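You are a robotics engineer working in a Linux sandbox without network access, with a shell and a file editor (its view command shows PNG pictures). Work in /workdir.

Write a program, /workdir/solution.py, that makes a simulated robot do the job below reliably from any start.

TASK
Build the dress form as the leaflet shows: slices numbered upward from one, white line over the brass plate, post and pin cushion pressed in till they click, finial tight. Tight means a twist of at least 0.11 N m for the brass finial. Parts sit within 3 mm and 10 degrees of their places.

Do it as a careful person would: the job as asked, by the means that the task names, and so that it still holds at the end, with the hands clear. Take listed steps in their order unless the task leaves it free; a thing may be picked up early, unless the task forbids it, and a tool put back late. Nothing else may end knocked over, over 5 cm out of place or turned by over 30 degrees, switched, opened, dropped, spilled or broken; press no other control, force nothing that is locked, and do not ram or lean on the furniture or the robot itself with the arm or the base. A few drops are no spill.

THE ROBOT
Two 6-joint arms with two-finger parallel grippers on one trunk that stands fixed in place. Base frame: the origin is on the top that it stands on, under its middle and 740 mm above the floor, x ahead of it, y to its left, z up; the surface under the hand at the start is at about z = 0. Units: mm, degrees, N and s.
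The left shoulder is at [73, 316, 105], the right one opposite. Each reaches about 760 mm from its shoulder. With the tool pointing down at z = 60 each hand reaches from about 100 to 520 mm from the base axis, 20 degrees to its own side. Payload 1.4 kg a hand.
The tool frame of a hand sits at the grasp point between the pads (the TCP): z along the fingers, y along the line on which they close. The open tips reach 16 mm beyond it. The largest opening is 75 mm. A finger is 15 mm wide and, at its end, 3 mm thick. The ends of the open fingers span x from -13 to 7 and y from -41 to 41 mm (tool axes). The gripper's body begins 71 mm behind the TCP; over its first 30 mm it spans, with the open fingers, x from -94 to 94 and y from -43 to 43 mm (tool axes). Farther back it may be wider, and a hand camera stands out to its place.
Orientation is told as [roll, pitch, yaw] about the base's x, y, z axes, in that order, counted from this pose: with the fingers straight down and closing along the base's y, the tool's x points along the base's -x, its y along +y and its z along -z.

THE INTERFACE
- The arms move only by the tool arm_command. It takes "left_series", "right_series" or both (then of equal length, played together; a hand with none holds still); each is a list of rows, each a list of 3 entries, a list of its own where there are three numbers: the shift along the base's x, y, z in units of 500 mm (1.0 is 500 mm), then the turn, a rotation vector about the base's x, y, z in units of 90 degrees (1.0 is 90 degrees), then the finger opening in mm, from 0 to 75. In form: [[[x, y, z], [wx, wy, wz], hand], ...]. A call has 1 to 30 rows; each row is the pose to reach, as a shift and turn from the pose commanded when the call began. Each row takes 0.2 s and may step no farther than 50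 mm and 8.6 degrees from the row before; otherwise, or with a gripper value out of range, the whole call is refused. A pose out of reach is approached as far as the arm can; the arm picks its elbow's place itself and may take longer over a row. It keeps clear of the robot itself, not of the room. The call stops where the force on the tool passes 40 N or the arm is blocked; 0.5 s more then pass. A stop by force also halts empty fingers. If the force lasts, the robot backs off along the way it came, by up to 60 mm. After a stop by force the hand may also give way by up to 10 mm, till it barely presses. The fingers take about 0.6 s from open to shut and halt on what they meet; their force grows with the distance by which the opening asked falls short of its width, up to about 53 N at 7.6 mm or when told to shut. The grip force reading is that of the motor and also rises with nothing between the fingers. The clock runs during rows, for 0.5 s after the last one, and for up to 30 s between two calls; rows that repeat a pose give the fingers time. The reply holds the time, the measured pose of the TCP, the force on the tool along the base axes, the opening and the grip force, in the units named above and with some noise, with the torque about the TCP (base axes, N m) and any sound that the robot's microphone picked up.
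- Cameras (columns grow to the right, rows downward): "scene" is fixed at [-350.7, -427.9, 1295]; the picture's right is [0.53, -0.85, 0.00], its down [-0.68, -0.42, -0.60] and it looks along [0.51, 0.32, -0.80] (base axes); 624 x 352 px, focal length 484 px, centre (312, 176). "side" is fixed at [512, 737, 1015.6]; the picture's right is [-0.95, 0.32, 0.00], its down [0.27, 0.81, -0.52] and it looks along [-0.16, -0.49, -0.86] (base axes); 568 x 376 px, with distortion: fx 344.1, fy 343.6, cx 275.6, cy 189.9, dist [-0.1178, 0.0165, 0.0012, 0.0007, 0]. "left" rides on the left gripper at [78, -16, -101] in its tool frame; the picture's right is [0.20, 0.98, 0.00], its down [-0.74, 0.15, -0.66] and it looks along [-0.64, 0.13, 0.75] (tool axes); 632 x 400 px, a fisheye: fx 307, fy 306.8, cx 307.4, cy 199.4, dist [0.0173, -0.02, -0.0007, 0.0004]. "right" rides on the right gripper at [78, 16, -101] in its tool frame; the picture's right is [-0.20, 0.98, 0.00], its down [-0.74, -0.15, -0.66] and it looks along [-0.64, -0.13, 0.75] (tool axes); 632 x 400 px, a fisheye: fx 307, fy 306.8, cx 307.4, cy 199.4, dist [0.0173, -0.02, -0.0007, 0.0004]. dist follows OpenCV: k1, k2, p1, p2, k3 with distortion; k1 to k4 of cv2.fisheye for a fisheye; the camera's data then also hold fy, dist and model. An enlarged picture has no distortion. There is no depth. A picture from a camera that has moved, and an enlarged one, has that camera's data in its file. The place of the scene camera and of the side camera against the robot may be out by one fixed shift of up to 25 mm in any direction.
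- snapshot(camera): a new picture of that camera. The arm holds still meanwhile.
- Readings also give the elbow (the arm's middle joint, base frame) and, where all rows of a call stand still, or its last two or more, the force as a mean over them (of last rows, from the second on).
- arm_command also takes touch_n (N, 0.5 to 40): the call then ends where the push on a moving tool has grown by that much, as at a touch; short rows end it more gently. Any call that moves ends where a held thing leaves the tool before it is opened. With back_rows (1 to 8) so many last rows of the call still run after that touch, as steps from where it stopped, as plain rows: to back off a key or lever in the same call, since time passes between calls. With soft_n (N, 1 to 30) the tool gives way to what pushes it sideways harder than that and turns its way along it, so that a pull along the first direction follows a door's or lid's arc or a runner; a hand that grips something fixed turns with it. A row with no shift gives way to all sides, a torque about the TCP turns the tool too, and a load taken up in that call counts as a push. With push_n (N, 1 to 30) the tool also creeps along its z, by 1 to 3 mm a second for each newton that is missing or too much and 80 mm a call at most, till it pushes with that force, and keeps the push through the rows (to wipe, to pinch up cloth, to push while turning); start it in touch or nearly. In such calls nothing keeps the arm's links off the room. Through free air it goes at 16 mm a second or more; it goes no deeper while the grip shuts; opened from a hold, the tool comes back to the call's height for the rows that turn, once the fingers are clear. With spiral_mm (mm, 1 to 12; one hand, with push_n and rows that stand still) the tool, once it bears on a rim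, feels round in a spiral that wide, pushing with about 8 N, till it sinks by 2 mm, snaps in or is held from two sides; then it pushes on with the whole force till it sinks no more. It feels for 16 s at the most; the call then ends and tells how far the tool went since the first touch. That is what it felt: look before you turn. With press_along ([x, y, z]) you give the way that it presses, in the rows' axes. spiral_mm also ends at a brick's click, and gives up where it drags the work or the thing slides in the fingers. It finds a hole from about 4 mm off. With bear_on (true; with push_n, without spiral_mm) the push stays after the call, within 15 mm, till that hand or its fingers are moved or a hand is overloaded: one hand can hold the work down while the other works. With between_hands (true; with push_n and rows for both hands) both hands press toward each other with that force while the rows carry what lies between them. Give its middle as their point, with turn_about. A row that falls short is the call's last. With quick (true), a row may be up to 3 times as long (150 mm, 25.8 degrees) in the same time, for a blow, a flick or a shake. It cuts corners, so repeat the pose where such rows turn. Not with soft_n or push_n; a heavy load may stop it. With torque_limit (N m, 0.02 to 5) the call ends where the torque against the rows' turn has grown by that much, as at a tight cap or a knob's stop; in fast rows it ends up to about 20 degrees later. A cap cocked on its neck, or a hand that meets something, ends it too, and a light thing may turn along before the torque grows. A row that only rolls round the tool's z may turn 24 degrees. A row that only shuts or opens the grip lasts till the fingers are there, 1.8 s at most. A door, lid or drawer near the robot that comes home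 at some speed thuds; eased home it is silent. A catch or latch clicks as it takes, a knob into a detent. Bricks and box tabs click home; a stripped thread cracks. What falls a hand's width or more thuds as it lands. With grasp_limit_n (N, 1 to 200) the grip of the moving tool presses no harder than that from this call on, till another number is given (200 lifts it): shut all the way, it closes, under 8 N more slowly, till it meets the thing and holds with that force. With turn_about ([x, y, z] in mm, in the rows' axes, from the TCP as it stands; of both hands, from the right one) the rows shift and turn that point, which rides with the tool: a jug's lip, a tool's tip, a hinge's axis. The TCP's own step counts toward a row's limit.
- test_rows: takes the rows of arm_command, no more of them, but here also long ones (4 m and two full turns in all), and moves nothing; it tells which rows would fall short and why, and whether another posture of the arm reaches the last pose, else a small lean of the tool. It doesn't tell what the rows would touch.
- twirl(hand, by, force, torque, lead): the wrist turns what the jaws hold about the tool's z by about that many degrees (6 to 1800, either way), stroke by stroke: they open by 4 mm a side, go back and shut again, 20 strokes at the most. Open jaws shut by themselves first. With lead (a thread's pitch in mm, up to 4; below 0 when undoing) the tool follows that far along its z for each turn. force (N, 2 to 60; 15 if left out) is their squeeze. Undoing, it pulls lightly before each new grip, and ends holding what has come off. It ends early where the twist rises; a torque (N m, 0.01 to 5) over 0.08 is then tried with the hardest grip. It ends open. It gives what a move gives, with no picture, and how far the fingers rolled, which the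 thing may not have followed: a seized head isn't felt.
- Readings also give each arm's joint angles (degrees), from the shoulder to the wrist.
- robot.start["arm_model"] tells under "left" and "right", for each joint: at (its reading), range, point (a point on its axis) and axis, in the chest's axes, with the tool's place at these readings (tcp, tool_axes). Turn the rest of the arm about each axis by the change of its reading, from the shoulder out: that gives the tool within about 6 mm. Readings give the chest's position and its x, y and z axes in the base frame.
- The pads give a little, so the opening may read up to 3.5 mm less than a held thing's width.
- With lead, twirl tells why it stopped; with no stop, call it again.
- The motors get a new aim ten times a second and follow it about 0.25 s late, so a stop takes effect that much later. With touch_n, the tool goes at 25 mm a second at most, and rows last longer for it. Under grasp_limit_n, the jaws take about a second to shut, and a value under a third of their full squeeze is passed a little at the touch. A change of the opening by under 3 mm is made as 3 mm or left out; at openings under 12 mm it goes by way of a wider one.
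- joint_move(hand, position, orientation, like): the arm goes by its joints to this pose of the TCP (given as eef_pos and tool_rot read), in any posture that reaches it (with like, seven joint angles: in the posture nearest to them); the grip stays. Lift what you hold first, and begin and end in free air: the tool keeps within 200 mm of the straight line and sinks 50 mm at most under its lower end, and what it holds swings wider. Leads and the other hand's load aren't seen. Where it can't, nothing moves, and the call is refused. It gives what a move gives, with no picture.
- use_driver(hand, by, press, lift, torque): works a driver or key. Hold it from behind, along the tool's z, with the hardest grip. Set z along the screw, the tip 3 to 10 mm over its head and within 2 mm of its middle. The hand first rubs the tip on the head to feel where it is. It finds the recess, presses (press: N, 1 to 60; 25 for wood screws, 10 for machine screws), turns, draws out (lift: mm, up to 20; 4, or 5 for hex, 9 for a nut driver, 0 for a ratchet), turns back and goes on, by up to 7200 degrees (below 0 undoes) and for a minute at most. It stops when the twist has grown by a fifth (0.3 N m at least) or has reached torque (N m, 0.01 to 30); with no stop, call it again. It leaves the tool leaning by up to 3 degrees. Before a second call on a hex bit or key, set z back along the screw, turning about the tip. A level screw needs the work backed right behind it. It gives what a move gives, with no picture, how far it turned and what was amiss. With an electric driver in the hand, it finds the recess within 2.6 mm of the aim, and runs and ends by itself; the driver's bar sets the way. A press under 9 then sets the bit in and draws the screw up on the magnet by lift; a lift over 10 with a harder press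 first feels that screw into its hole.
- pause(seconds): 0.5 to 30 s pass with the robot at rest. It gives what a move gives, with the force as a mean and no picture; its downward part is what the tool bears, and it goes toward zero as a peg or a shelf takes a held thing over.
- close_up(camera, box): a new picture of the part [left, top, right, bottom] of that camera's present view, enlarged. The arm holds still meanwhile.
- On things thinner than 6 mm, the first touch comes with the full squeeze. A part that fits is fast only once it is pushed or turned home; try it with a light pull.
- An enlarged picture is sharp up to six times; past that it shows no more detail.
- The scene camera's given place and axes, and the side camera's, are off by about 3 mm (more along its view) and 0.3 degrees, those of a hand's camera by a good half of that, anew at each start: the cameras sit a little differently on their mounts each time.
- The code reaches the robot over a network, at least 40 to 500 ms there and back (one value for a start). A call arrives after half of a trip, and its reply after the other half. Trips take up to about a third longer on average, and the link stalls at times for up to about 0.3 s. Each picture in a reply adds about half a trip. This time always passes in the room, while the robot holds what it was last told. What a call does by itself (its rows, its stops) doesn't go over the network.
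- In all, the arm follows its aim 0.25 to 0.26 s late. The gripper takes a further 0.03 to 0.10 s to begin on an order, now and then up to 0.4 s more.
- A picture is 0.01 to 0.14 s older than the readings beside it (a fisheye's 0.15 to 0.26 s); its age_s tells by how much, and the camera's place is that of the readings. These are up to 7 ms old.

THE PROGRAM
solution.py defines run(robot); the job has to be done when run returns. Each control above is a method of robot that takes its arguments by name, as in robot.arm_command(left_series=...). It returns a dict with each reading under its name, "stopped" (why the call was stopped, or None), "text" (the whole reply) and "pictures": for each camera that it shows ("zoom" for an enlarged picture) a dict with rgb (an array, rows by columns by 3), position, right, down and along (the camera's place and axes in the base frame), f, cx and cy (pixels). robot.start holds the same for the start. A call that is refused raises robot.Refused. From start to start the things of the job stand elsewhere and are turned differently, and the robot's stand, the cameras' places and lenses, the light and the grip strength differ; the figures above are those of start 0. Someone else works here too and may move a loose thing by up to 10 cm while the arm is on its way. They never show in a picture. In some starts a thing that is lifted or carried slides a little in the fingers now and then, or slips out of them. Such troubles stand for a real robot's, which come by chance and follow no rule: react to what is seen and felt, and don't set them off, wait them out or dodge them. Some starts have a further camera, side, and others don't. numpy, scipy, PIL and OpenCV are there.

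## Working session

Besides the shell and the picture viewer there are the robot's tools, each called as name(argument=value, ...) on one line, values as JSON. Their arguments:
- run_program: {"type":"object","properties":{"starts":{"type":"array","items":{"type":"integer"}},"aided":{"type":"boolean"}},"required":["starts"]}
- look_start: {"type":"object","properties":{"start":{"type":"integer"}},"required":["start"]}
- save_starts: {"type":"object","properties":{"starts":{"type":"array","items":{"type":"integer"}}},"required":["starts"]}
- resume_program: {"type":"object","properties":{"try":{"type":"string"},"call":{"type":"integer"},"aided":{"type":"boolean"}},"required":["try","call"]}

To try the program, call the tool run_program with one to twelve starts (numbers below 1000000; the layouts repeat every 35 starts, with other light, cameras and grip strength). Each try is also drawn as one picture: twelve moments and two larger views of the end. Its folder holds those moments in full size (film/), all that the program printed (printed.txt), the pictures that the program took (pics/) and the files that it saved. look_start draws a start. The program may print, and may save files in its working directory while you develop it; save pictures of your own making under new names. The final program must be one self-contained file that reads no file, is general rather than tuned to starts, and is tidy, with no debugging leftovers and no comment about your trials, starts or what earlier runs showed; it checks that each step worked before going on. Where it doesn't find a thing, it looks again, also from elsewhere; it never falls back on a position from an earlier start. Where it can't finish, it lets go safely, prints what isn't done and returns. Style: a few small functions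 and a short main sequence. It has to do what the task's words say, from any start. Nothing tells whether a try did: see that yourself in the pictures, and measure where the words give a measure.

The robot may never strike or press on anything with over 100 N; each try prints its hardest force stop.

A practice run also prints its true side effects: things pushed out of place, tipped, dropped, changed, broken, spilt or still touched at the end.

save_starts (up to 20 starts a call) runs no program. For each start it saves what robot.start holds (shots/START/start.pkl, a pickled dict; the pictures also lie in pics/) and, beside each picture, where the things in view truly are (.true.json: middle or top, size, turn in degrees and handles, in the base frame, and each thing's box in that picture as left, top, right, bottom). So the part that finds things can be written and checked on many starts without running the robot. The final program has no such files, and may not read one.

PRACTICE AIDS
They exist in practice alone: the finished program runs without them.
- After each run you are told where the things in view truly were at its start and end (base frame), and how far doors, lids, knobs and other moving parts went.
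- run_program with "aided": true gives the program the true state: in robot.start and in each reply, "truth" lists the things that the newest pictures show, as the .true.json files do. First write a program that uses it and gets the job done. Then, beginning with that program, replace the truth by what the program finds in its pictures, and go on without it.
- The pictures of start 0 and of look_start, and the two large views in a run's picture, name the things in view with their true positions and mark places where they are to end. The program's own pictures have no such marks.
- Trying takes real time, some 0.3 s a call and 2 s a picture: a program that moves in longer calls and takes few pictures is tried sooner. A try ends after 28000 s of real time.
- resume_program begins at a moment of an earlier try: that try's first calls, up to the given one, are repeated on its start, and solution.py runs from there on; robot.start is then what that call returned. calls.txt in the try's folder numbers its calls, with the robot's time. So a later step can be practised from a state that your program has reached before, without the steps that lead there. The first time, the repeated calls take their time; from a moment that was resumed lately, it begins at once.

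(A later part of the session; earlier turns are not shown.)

```bash
cd /workdir && ls && wc -l src/*.py && cat dev/full.py dev/guard.py dev/trace.py
```

```text
__pycache__
ba.py
build.py
data
dev
devlib.py
fitm.py
kin.py
lib.py
meas.py
meas2.py
meas3.py
meas4.py
meas5.py
meas6.py
mock.py
mock2.py
mockall.py
mockdev.py
mont.py
pics
runs
sfm.py
shots
solution.py
src
start0
sub.py
t1.py
t2.py
t3.py
t4.py
t5.py
t6.py
t7.py
t8.py
t9.py
t_b.py
t_cov.py
t_f.py
t_fin.py
t_g.py
t_in.py
t_lf.py
t_ls.py
t_ls2.py
t_ls3.py
t_ls4.py
t_m.py
t_m5.py
t_map.py
t_nip.py
t_o.py
t_post.py
t_s.py
t_s2.py
t_survey.py
t_tip.py
t_z.py
tr.sh
truth.py
v
   187 src/a_geom.py
   103 src/b_pic.py
   357 src/c_arm.py
   132 src/d_cal.py
   206 src/e_fit.py
   158 src/f_things.py
    82 src/g_bench.py
   115 src/h_table.py
   158 src/h_ufind.py
   122 src/h_view.py
   312 src/i_handle.py
   452 src/j_job.py
    66 src/k_main.py
  2450 total


_persist = persist


def persist(bench, step, *args, **k):
    import time
    trace("==", step.__name__, part=args and args[0].name, cpu=round(time.process_time()))
    _persist(bench, step, *args, **k)
    checkpoint(bench, f"after {step.__name__} {args and args[0].name}")


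def run(robot):
    bench = restored(robot) or Bench(Counted(robot))
    try:
        if bench.centre is None:
            persist(bench, survey)
            import pickle
            pickle.dump((bench.arms[0].robot.start, [{**p.__dict__, "_free": None, "_smoothed": {}} for p in bench.pictures]), open("survey2.pkl", "wb"))
        if not bench.cushion.mounted:
            if not getattr(bench, "located", 0):
                bench.located = 1
                persist(bench, locate_all)
            if STOP == "locate":
                return
            persist(bench, clear_way)
            persist(bench, turn_base)
        for part in bench.parts:
            if not part.mounted:
                persist(bench, mount, part)
            if part.name == STOP:
                return
        print("The dress form is built.")
    except Missing as reason:
        print(f"Giving up, as {reason}. Not mounted:", ", ".join(part.name for part in bench.parts if not part.mounted))
    leave(bench)
    trace("end", bench.arms[0], calls=bench.arms[0].robot.calls)


STOP = None


_run = run


def run(robot):
    import traceback
    try:
        _run(robot)
    except Exception as e:
        open("crash.txt", "w").write(traceback.format_exc())
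        print("CRASH", repr(e)[:200])
LOG = []
OUT = open("trace.txt", "w")


def trace(tag, what, **more):
    import pickle
    np.set_printoptions(suppress=True, precision=1, linewidth=250)
    if isinstance(what, Picture):
        strip = lambda p: {**p.__dict__, "_free": None, "_smoothed": {}, "mask": np.packbits(p.free), "rgb": cv2.imencode(".jpg", p.rgb, [1, 97, cv2.IMWRITE_JPEG_SAMPLING_FACTOR, cv2.IMWRITE_JPEG_SAMPLING_FACTOR_444])[1]}
        if "side" in more:
            more["side"] = strip(more["side"])
        with open("log.pkl", "ab") as f:
            pickle.dump((tag, strip(what), more), f)
        line = f"#{len(LOG)} {tag} {more.get('part')} score {more.get('score', 0):.2f}"
        LOG.append(tag)
        if "pose" in more:
            line += f" at {more['pose'][:3, 3]} lean {lean(more['pose']):.0f}"
        if "was" in more:
            line += f" moved {(more['pose'] - more['was'])[:3, 3]} {rotvec(more['pose'] @ inv(more['was']))}"
        if "target" in more:
            line += f" | {more['target'][0]} {more['target'][1][:3, 3]} {more['target'][2]:.2f}"
    elif isinstance(what, Arm):
        line = f"{tag} {what.name} t={what.reply.get('t')} {what.pose[:3, 3]} F{what.value('wrist_force')} gap {what.value('finger_gap')} " + " ".join(
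            f"{k}={np.round(v, 1) if not isinstance(v, str) else v}" for k, v in more.items())
    else:
        line = f"{tag} {what} {more}"
    print(line, file=OUT, flush=True)




class Counted:
    def __init__(self, robot, first=0):
        self._robot, self.calls, self.last = robot, first, robot.start
        self.start, self.Refused = robot.start, robot.Refused

    def __getattr__(self, name):
        def call(**k):
            reply = getattr(self._robot, name)(**k)
            self.calls += 1
            self.last = reply if "left_eef_pos" in reply else self.last
            heard = [l for l in reply.get("text", "").splitlines() if l.startswith("heard")]
            if heard or reply.get("stopped"):
                print(f"!! call {self.calls} t={reply.get('t')} {heard} {reply.get('stopped')}", file=OUT, flush=True)
            return reply
        return call


def plain(o):
    if isinstance(o, Picture):
        return ("Picture", {**o.__dict__, "_free": None, "_smoothed": {}})
    if isinstance(o, Ground):
        return ("Ground", o.heights.astype(np.float16))
    return ("raw", o)


def unplain(o):
    if o[0] == "Picture":
        p = Picture.__new__(Picture)
        p.__dict__.update(o[1])
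        return p
    return Ground(o[1]) if o[0] == "Ground" else o[1]


def checkpoint(bench, name):
    import pickle, time
    robot = bench.arms[0].robot
    robot.pause(seconds=0.5)
    state = dict(calls=robot.calls, t=robot.last.get("t"), start=(robot.start["arm_model"], {k: v for k, v in robot.start.items() if k not in ("pictures", "truth")}, {n: robot.start["pictures"][n] for n in ("left", "right")}), key=list(robot.last["left_eef_pos"]) + list(robot.last["right_eef_pos"]), name=name,
                 arms=[{k: plain(v) for k, v in a.__dict__.items() if k not in ("robot", "reply", "load", "fisheye")} for a in bench.arms],
                 loads=[a.load and a.load.name for a in bench.arms],
                 bench={k: plain(v) for k, v in bench.__dict__.items() if isinstance(v, (Ground, float, int, np.ndarray))},
                 parts=[{k: v for k, v in p.__dict__.items() if k not in ("shape", "solid", "seat", "waist", "depth", "discs")} for p in bench.parts + [bench.base]])
    import gzip
    pickle.dump(state, gzip.open(f"ckpt_{robot.calls}_{state['t']}.pkz", "wb", 1))
    print(f"== checkpoint call {robot.calls} t={state['t']} cpu={time.process_time():.0f} before {name}", file=OUT, flush=True)


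def restored(robot):
    import pickle, glob, gzip
    now = robot.start
    for f in sorted(glob.glob("/workdir/runs/*/ckpt_*.pkz"), reverse=True):
        if abs(float(f[:-4].split("_")[-1]) - now["t"]) > 0.3:
            continue
        state = pickle.load(gzip.open(f, "rb"))
        if abs(state["t"] - now["t"]) < 0.3 and np.abs(np.subtract(state["key"], list(now["left_eef_pos"]) + list(now["right_eef_pos"]))).max() < 1:
            break
    else:
        assert now["t"] < 5, "no checkpoint here"
        return None
    import os
    calls = [int(l.split()[0]) for l in open(os.path.dirname(f) + "/calls.txt") if "pause" in l and abs(float(l.split()[1]) - state["t"]) < 0.3]
    robot = Counted(robot, calls[0])
    robot.start = {**state["start"][1], "pictures": state["start"][2]}
    bench = Bench(robot)
    for arm, d, load in zip(bench.arms, state["arms"], state["loads"]):
        arm.__dict__.update({k: unplain(v) for k, v in d.items()})
        arm.reply, arm.load = now, next((p for p in bench.parts if p.name == load), None)
        if arm.aim.ndim == 2:
            arm.reckon()
    bench.__dict__.update({k: unplain(v) for k, v in state["bench"].items()})
    for p, d in zip(bench.parts + [bench.base], state["parts"]):
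        p.__dict__.update(d)
    print("restored", f, state["name"], file=OUT, flush=True)
    return bench
```

```bash
cd /workdir && cat src/j_job.py src/k_main.py
```

```text
# ---------------------------------------------------------------- the job

def watch(bench, arm, point, anew=False):
    """Brings the other arm's camera to where it sees a point from beside the working hand; anew asks for another side."""
    other = bench.other(arm)
    before = unit((other.pose @ other.mount())[:3, 3] - point)

    def dislike(sights, distances):
        hidden = 2 * (1 - np.abs(sights @ arm.pose[:3, 1])) * (arm.load is not bench.post)
        return distances / 120 + hidden + 3 * np.abs(sights[:, 2] - 0.35) + anew * 12 * (sights @ before) ** 8

    viewpoint(bench, other, around(point, 20), dislike)


def side_view(bench, arm, point):
    """The other arm's picture of a point, set right by where it shows the load; none if it does not show it."""
    pose, picture = arm.pose @ arm.held, bench.other(arm).close_up(point + 12 * UP, 55)
    seen = locate(Guess(arm.load, pose, [picture.without(arm.hulls, 3)], (4, 4, 4, 0.3, 0.3, 0.3)), step=1.5)
    trace("side", picture.without(arm.hulls, 3), part=arm.load.name, pose=seen.pose, score=seen.score, was=pose)
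    picture.pose = shifted(picture.pose, (pose - seen.pose)[:3, 3])
    return [picture.without(arm.hulls, 2)] * (seen.score > 0.38)


def measure_pair(bench, arm, target, point, own):
    """Measures the load and what it goes on, near a point, in the same pictures."""
    part, hand, was = arm.load, arm.pose, bench.base.pose @ target.seat

    def aim(pictures, pose, spread):
        load = [apply(hand @ arm.held, part.solid)]
        return Guess(target, pose, [picture.without(load, 2) for picture in pictures], (*spread, 0.1, 0.1, 0.3), frame(at=point))

    pictures = [own, *side_view(bench, arm, point)]
    if part is bench.post:
        watch(bench, arm, point, anew=True)
        pictures += side_view(bench, arm, point)
    found = locate(aim([own], was, (4, 4, 1.5)))
    if len(pictures) > 1:
        found = locate(aim(pictures, found.pose, (3, 3, 3)))
    guesses = [held_guess(arm, pictures), aim(pictures, found.pose, (4, 4, 1.5 * len(pictures)))]
    (pose, found), met = fit_together(guesses, [guess.pose for guess in guesses], [0.01, 3, 3][:len(pictures)], 2.5 + 2 * (part is bench.post))
    trace("align", pictures[-3 + (len(pictures) > 2)] if len(pictures) > 2 else own, part=part.name, pose=pose, score=share(met[0]), was=hand @ arm.held, target=(target.name, found, share(met[1])), **({"side": pictures[-1]} if len(pictures) > 1 else {}))
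    if min(map(share, met)) < 0.3:
        raise Failed(f"the {part.name} and the {target.name} are not seen as they should be")
    if target is bench.base:
        pose, found = shifted(np.array([pose, found]), UP * (was - found)[2, 3] * (part is bench.post))
    arm.held = inv(hand) @ pose
    bench.set_base(flat((found @ inv(target.seat))[:3, 3], heading(found[:3, 0])))


def align(bench, arm, target, place):
    """Holds the load at a place in the base's frame, as the cameras see it against the target."""
    for _ in range(6):
        was, held, point = bench.base.pose, arm.held, apply(bench.base.pose, place[:3, 3]) - 10 * UP
        arm.settle(was @ place @ inv(held), within=0.6)
        own = arm.close_up(arm.pose[:3, 3] if arm.load is bench.post else point, 50)
        check_held(arm, own)
        if apart(held, arm.held)[0] < 5:
            measure_pair(bench, arm, target, point, own)
        error = inv(bench.base.pose @ place) @ arm.pose @ arm.held
        trace("error", arm, error=error[:3, 3], turn=rotvec(error))
        if norm(error[:3, 3] * [1, 1, 0.5]) < 1.5 and norm(rotvec(error)) < 1.5 and apart(was, bench.base.pose)[0] < 1:
            return
    if norm(error[:2, 3]) > 2.5 or norm(rotvec(error)) > 2.5:
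        raise Failed(f"the {arm.load.name} cannot be held steady over its place")


def sink(arm, start, depth, steer=False):
    """Lowers the hand in small steps till it is so deep under a pose or gets no further. Tells if it got there."""
    lead = 0.0
    while (left := arm.pose[2, 3] - start[2, 3] + depth) > 1 and lead < 12:
        was, by = arm.pose, min(3.5, left + 0.5)
        stopped = arm.line(shifted(arm.goal, 0.7 * steer * ((start - was) @ arm.held)[:3, 3] * [1, 1, 0] - by * UP))
        lead = 12 if stopped else max(0.0, lead + by + (arm.pose - was)[2, 3])
        trace("sink", arm, depth=(start - arm.pose)[2, 3], lead=lead, off=(arm.pose - start)[:2, 3], turn=rotvec(arm.pose @ inv(start)))
    return lead < 12


def wiggle(arm, axis):
    """Circles and twists the hand a little about an upright axis, with the push that is on it."""
    hand = arm.goal
    arm.follow([shifted(turned(hand, UP * 2.5 * np.sin(np.radians(a / 2)), axis), 3 * toward(a)) for a in range(0, 720, 45)] + [hand])
    trace("wiggle", arm)


def ease(arm, by):
    """Takes the push off the hand after it has been sunk onto something."""
    arm.line(shifted(arm.goal, by * UP))
    arm.reckon()


def depth_of(arm, entry):
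    return (entry - arm.pose)[2, 3]


def press_home(arm):
    """Presses down ever harder till it clicks."""
    arm.aim = origin = arm.joints
    for force in range(6, 37, 5):
        if arm.clicked or arm.press(origin, force):
            break
        trace("press", arm, force=force)
    arm.press(arm.joints, 1)
    arm.reckon()
    return arm.clicked


def look_at_base(bench, arm):
    base, hiding = bench.base, [part.points for part in bench.parts if part.mounted]
    picture = arm.close_up(base.pose[:3, 3], 65).without(hiding)
    fit = locate(Guess(base, base.pose, [picture], (6, 6, 1.5, 0.2, 0.2, 3)))
    trace("base", picture, part="base", pose=fit.pose, score=fit.score, was=base.pose)
    if fit.score < 0.4:
        base.lose(base.middle)
        raise Failed("the base is not where it was")
    bench.set_base(fit.pose)


def check_base(bench):
    """Measures where the base stands, from the side of its brass plate; seeks it if it is not there."""
    with contextlib.suppress(Failed):
        if bench.base.pose is not None:
            pose = bench.base.pose
            arm, wished = free_arm(bench, pose[:3, 3]), unit(UP - pose[:3, 0])
            viewpoint(bench, arm, around(pose[:3, 3], 40), lambda sights, distances: distances / 200 + 2 * norm(sights - wished))
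            look_at_base(bench, arm)
    seek(bench, bench.base)
    bench.set_base(bench.base.pose)


def clear_way(bench):
    """Moves aside the parts that the turning base would hit or the finished form would shut in."""
    for part in bench.parts:
        for _ in range(3):
            seek(bench, part)
            distance, early = norm((part.points - bench.base.pose[:3, 3])[:, :2]).min(), part in (bench.cushion, bench.post)
            if distance > SWEEP and (early or distance > 250 or any(len(picks(bench, arm, part, True)[0]) for arm in bench.arms)):
                break
            choices = grasps(part)
            costs = preference(part, choices, 15)
            restage(bench, part, choices[np.argsort(costs)[:80]], np.sort(costs)[:80], True)


def turn_base(bench):
    """Turns the base so that the arm can hold slices by their narrow way at the top of the post."""
    arm, base = bench.builder, bench.base
    by = wrap(heading(base.pose[:3, 3] - arm.foot) - heading(base.pose[:3, 1]), 180)
    if abs(by) < 20:
        return
    by -= 8 * np.sign(by)
    choices = np.array([pinch(UP * base.waist, azimuth, tilt, base.depth) for azimuth in range(0, 360, 90) for tilt in (0, 10, 20)])
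    room = bench.room(arm, base, alone=True)
    sweep = np.array([turned(base.pose, UP * angle, base.pose[:3, 3]) @ choices for angle in np.linspace(0, by, 8)])
    cost = np.where(room.margin(np.concatenate([sweep, hover(sweep)]), 50) > 0, 0, np.inf).max(0) + strain(arm, sweep.reshape(-1, 4, 4)).reshape(8, -1).max(0)
    grasp = choices[cost.argmin()]
    arm.grip(50)
    bench.move(arm, hover(base.pose @ grasp))
    look_at_base(bench, arm)
    arm.settle(hover(base.pose @ grasp, 25))
    arm.line(base.pose @ grasp, step=6, rest=1)
    arm.grip(0, 40)
    hand = arm.pose
    arm.play(arm.joints_for(np.array([turned(hand, UP * angle, base.pose[:3, 3]) for angle in np.linspace(0, by, 20)])), rest=1)
    moved = arm.pose @ inv(hand) @ base.pose
    bench.set_base(flat([*moved[:2, 3], base.pose[2, 3]], heading(moved[:3, 0])))
    arm.grip(50)
    arm.line(hover(arm.pose), rest=1)
    look_at_base(bench, arm)


def places_for(part, height):
    """A part's poses over its seat that are all the same to it, in the base's frame."""
    turns = [0] if part.number else range(0, 360, 90 if part.name == "post" else 15)
    return np.array([frame(at=UP * (height - part.seat[2, 3])) @ part.seat @ flat((0, 0, 0), turn) for turn in turns])


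def entry_height(bench, part):
    """Height of a part's bottom, in the base's frame, as it comes to what it goes on."""
    return {bench.cushion: 11.5, bench.post: SOCKET}.get(part, POST)


def placing_costs(bench, room, part, choices):
    """For each grasp and each of the part's equal places: how awkward it is to bring the part there."""
    places = bench.base.pose @ places_for(part, entry_height(bench, part))
    hands = places[None] @ choices[:, None]
    costs = sum(strain(room.arm, shifted(hands, UP * up).reshape(-1, 4, 4)) for up in (18, -12)).reshape(hands.shape[:2])
    costs += np.abs(wrap(heading(-hands[..., :3, 0]) - heading(places[0, :3, 3] - room.arm.foot))) / 90
    for i in range(len(choices)):
        for k in np.argsort(costs[i])[:4]:
            if costs[i, k] < 9 and room.margin([shifted(hands[i, k], UP * up) for up in (18, 4 if by_hole(part, choices[i]) else -8)], opening(part, choices[i])).min() >= 4:
                costs[i, np.arange(len(places)) != k] = np.inf
                break
        else:
            costs[i] = np.inf
    return costs


def fetch(bench, part):
    """Gets a part into the building arm's hand, held so that it can be mounted."""
    arm = bench.builder
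    seek(bench, part)
    if part is bench.post:
        examine_post(bench)
    for _ in range(4):
        choices, room = grasps(part), bench.room(arm, part, alone=True)
        costs = placing_costs(bench, room, part, choices).min(1) + preference(part, choices, 10 if part is bench.cushion else 40)
        choices, costs = choices[np.isfinite(costs)], costs[np.isfinite(costs)]
        if not len(choices):
            raise Failed(f"the {part.name} cannot be brought to its place")
        total = costs + grasp_costs(room, part, part.pose @ choices, choices) + worn(part, choices)
        if total.min() < costs.min() + 6 + len(part.tried):
            trace("fetch", arm, part=part.name, cost=(total.min(), costs.min()), tilt=lean(choices[total.argmin()] @ np.diag([1, -1, -1, 1])))
            take(bench, arm, part, choices[total.argmin()])
            return arm
        restage(bench, part, choices[costs < costs.min() + 3], costs[costs < costs.min() + 3])
    raise Failed(f"the {part.name} cannot be grasped the right way")


def summit(bench):
    """What shows of the post's upper end, as a thing to aim at."""
    post, last = bench.post, [part for part in bench.parts if part.mounted][-1]
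    top = 0 if last is post else last.seat[2, 3] + last.height
    shape = [post.shape[post.shape[:, 2] > top]]
    if top > POST - 25:
        shape.append(last.shape + np.pad(last.seat[:3, 3], (0, 10)))
    return Thing("post", np.concatenate(shape), post.solid, seat=post.seat)


def insert(bench, part, enter, above=5.0):
    """Fetches a part, holds it right over what it goes on and lets it enter there; if it does not, it is aimed anew."""
    arm, height = fetch(bench, part), entry_height(bench, part)
    costs = placing_costs(bench, bench.room(arm, part, alone=True), part, inv(arm.held)[None])[0]
    if not np.isfinite(costs).any():
        raise Failed(f"the {part.name} sits badly in the fingers")
    place = places_for(part, height + above)[costs.argmin()]
    bench.move(arm, shifted(bench.base.pose @ place @ inv(arm.held), UP * 14))
    watch(bench, arm, apply(bench.base.pose, place[:3, 3]))
    check_held(arm)
    for _ in range(4):
        align(bench, arm, summit(bench) if height == POST else bench.base, place)
        entry, arm.sounds = shifted(bench.base.pose @ place @ inv(arm.held), -UP * above), ""
        if enter(bench, arm, entry):
            return release(arm)
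        trace("STUCK", arm)
        arm.line(shifted(arm.goal, UP * (entry - arm.goal)[2, 3] + 15 * UP), step=5, rest=1)
    raise Failed(f"the {part.name} does not go into its place")


def onto_pin(bench, arm, entry):
    sink(arm, entry, 0, steer=True)
    sink(arm, entry, 11.5)
    return press_home(arm)


def into_socket(bench, arm, entry):
    if sink(arm, entry, 4, steer=True) and not sink(arm, entry, SOCKET - 3):
        ease(arm, 8)
    return depth_of(arm, entry) > 14


def onto_tip(bench, arm, entry):
    sink(arm, entry, 0, steer=True)
    if not sink(arm, entry, 9):
        ease(arm, 8)
    return depth_of(arm, entry) > 3


def over_post(bench, arm, entry):
    """Guides the load down the post as far as the hand can."""
    part = arm.load
    if by_hole(part, inv(arm.held)):
        return sink(arm, entry, 7.5, steer=True)
    room = bench.room(arm, *(other for other in bench.parts if other is not bench.post))
    depths = np.arange(1, POST - part.seat[2, 3], 3.0)
    clear = room.margin(shifted(entry, -UP * depths[:, None]), opening(part, inv(arm.held))) >= 4
    depth = depths[np.logical_and.accumulate(clear)].max(initial=8)
    if not sink(arm, entry, min(depth, 10), steer=True):
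        return False
    if not sink(arm, entry, min(depth, 22)):
        wiggle(arm, bench.base.middle)
        ease(arm, 6)
        if not sink(arm, entry, min(depth, 22)):
            return False
    stopped = arm.line(shifted(arm.goal, UP * (depth_of(arm, entry) - depth)), step=5, touch_n=5)
    trace("down", arm, depth=depth_of(arm, entry), want=depth, off=(arm.pose - entry)[:2, 3], stopped=str(stopped))
    return True


def mount_cushion(bench, cushion):
    insert(bench, cushion, onto_pin)


def backed(hand, by):
    return shifted(hand, -by * hand[..., :3, 2])


def mount_post(bench, post):
    """Stands the post in its socket, and then takes it by its top to press it home."""
    arm = bench.builder
    if post.pose is None or lean(post.pose) > 20:
        insert(bench, post, into_socket, 9)
    post.pose = bench.base.pose @ frame(at=UP * 4)
    choices = np.array([pinch(UP * (POST - below), azimuth, tilt, 9) for azimuth in range(0, 360, 90) for tilt in (10, 15, 20, 25) for below in (55, 65)])
    hands, radial = post.pose @ choices, heading(post.pose[:3, 3] - arm.foot)
    cost = strain(arm, hands) + strain(arm, backed(hands, 30)) + np.abs(choices[:, 2, 2] + 1) * 10 + np.abs(wrap(heading(-hands[:, :3, 0]) - radial)) / 30
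    before = shifted(hands[cost.argmin()], -55 * toward(heading(-hands[cost.argmin(), :3, 0])) - 20 * UP)
    arm.grip(40)
    bench.move(arm, before)
    arm.settle(before, within=1.5)
    picture = arm.close_up(apply(post.pose, UP * 170), 45)
    fit = locate(Guess(post, post.pose, [picture], (4, 4, 0.3, 0.3, 0.3, 0.5), post.pose @ frame(at=UP * 200)))
    trace("top", picture, part="post", pose=fit.pose, score=fit.score, was=post.pose)
    if fit.score < 0.35:
        post.lose(post.middle)
        raise Failed("the post does not stand in its socket")
    arm.line(fit.pose @ choices[cost.argmin()], step=6, rest=1)
    arm.settle(fit.pose @ choices[cost.argmin()])
    clicked = arm.grip(0) > 5 and press_home(arm)
    arm.grip(40)
    arm.line(before, rest=1)
    if not clicked:
        raise Failed("the post does not click")


def on_post(bench, part, height):
    """Looks from the side for a part on the post, at about a height over the base. Returns its pose or None."""
    pose = bench.base.pose @ places_for(part, height)[0]
    arm, point = bench.other(bench.builder), apply(pose, UP * part.height)
    viewpoint(bench, arm, around(point, 25), lambda sights, distances: distances / 250 + 2 * np.abs(sights[:, 2] - 0.65))
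    post = apply(bench.base.pose, box((-5, 5), (-5, 5), (height + part.height, POST)).reshape(-1, 3))
    picture = arm.close_up(point, part.radius + 18).without([post, *bench.other(arm).hulls], 0.5)
    guess = Guess(part, pose, [picture], (2.5, 2.5, 3, 1, 1, 2 if part.number else 0.1))
    if height == part.seat[2, 3]:
        fit = locate(guess)
    else:
        fit = locate_widely(guess, itertools.product((0, 12, -12), (0, 12, -12), (0,)), (3, 3, 5, 6, 6, 6))
    value = merit(bench, part, fit, [picture])
    trace("seat", picture, part=part.name, pose=fit.pose, score=fit.score, was=pose, merit=value)
    return fit.pose if max(value, fit.score - 0.1) > 0.4 else None


def shake_down(bench, part):
    """Pinches a part that has caught on the post's tip, and wiggles it."""
    arm = free_arm(bench, part.middle)
    hand = pinch(part.middle, heading(part.middle - arm.foot), 45, 6)
    arm.grip(75)
    bench.move(arm, backed(hand, 45))
    arm.line(hand, step=6, rest=1)
    arm.grip(0, 6)
    wiggle(arm, part.middle)
    arm.grip(75)
    arm.line(backed(hand, 45), rest=1)


def settled(bench, part):
    """Tells if a part sits in its place on the post; one that has caught on the tip is shaken down first."""
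    for _ in range(3):
        if on_post(bench, part, part.seat[2, 3]) is not None:
            return True
        part.pose = on_post(bench, part, SHOULDER_AT)
        if part.pose is None:
            break
        shake_down(bench, part)
    part.lose(*part.hints, bench.base.middle)
    return False


def mount_on_post(bench, part):
    """Threads a part on the post, unless it has got there already after it left the hand."""
    if not (part.pose is None and part.tried and settled(bench, part)):
        insert(bench, part, over_post)
        part.pose = bench.base.pose @ part.seat
        if not settled(bench, part):
            raise Failed(f"the {part.name} is not in its place")


def finial_gap(bench, arm):
    """Measures the finial on the tip. Returns its height over the neck ring."""
    finial, ring = bench.finial, bench.parts[-2]
    picture = arm.close_up(finial.middle - 6 * UP, 40)
    fit = locate(Guess(finial, flat(finial.pose[:3, 3]), [picture], (2, 2, 2, 0.3, 0.3, 0.1)))
    trace("finial", picture, part="finial", pose=fit.pose, score=fit.score, was=flat(finial.pose[:3, 3]))
    if fit.score < 0.4:
        finial.lose(finial.middle)
        raise Failed("the finial is not on the tip")
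    finial.pose = fit.pose
    below = locate(Guess(ring, flat([*fit.pose[:2, 3], ring.pose[2, 3]]), [picture.without([finial.points], 0.5)], (0.5, 0.5, 2, 0.3, 0.3, 0.1)))
    return (fit.pose - below.pose)[2, 3] - ring.height


def swing_range(bench, arm, hand):
    """The angles between which the hand can swing about the post's axis."""
    angles, room = np.arange(-52, 53, 4.0), bench.room(arm, *bench.parts[-3:], bench.post)
    poses = np.array([turned(hand, UP * angle, bench.finial.middle) for angle in angles])
    free = (room.margin(poses, 36) >= 8) & (strain(arm, poses) + strain(arm, shifted(poses, -10 * UP)) < 2)
    stretches, _ = ndimage.label(free)
    angles = angles[stretches == stretches[len(angles) // 2]]
    if not free[len(free) // 2] or np.ptp(angles) < 30:
        raise Failed("no room to turn the finial")
    return angles.min(), angles.max()


def swing(arm, hand, axis, end, **options):
    """Swings the hand about an upright axis to an angle from a pose."""
    start = wrap(heading(arm.pose[:3, 1]) - heading(hand[:3, 1]))
    angles = np.linspace(start, end, int(abs(end - start) / 6) + 2)[1:]
    arm.reckon()
    return arm.follow([turned(hand, UP * angle, axis) for angle in angles], rest=2, **options)


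def stroke(arm, hand, axis, start, end, torque):
    """Turns the finial by one stroke. Tells if that was ended by the torque."""
    swing(arm, hand, axis, start)
    arm.settle(turned(hand, UP * start, axis), 1.2, 3)
    arm.grip(0, 40)
    T0 = arm.value("wrist_torque")
    stopped = swing(arm, shifted(hand, -0.5 * UP), axis, end, torque_limit=torque)
    trace("swing", arm, a=wrap(heading(arm.pose[:3, 1]) - heading(hand[:3, 1])), T0=100 * T0, T=100 * arm.value("wrist_torque"), stopped=str(stopped))
    arm.grip(36)
    return "torque" in str(stopped)


def mount_finial(bench, finial):
    """Sets the finial on the tip and screws it down till two strokes in a row end at the torque."""
    if finial.pose is None or finial.pose[2, 3] < POST / 2:
        insert(bench, finial, onto_tip)
    arm, stops = free_arm(bench, finial.middle), 0

    def hand():
        return pinch(apply(finial.pose, UP * 9), heading(finial.middle - arm.foot), 65, 6)

    arm.grip(36)
    bench.move(arm, backed(hand(), 45))
    finial_gap(bench, arm)
    low, high = swing_range(bench, arm, hand())
    arm.line(hand(), step=8, rest=1)
    try:
        for _ in range(int(4000 / (high - low))):
            gap = finial_gap(bench, arm)
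            trace("gap", round(gap, 1))
            if stops >= 2 and gap < 4.5:
                return
            if stops >= 2:
                stroke(arm, hand(), finial.middle, low, high, 0.35)
                stops = 0
            else:
                stops = (stops + 1) * stroke(arm, hand(), finial.middle, high, low, 0.18)
        raise Failed("the finial does not get tight")
    finally:
        arm.reckon()
        arm.line(backed(arm.pose, 45), rest=1)


# ---------------------------------------------------------------- the main sequence

def mount(bench, part):
    steps = {bench.cushion: mount_cushion, bench.post: mount_post, bench.finial: mount_finial}
    steps.get(part, mount_on_post)(bench, part)
    part.mounted, part.pose = True, bench.base.pose @ part.seat


def locate_all(bench):
    """Takes a closer look for whatever the survey did not show."""
    for thing in (bench.base, *bench.parts):
        seek(bench, thing)
    examine_post(bench)


def free_hands(bench):
    """Puts back what the hands hold, or notes where it has left them."""
    for arm in bench.arms:
        arm.reckon()
        if arm.load and arm.empty:
            arm.load.lose(arm.pose[:3, 3], arm.load.middle)
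            arm.load = None
            arm.line(hover(arm.pose, 30), rest=1)
        elif arm.load:
            put(bench, arm, arm.load.pose)


def persist(bench, step, *args, attempts=7):
    """Does a step; where it goes wrong, frees the hands, looks at the base and tries again."""
    for attempt in range(attempts):
        try:
            if attempt:
                free_hands(bench)
            if attempt and step is not survey:
                check_base(bench)
            return step(bench, *args)
        except (Failed, bench.arms[0].robot.Refused) as failure:
            print("Trying again:", failure)
            trace("FAILED", failure)
    raise Missing(f"it went wrong {attempts} times")


def leave(bench):
    """Takes both hands, empty, away from the work."""
    with contextlib.suppress(Failed):
        free_hands(bench)
    for arm in bench.arms:
        with contextlib.suppress(Failed):
            bench.park(arm)


def run(robot):
    bench = Bench(robot)
    try:
        persist(bench, survey)
        persist(bench, locate_all)
        persist(bench, clear_way)
        persist(bench, turn_base)
        for part in bench.parts:
            persist(bench, mount, part)
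        print("The dress form is built.")
    except Missing as reason:
        print(f"Giving up, as {reason}. Not mounted:", ", ".join(part.name for part in bench.parts if not part.mounted))
    leave(bench)
```

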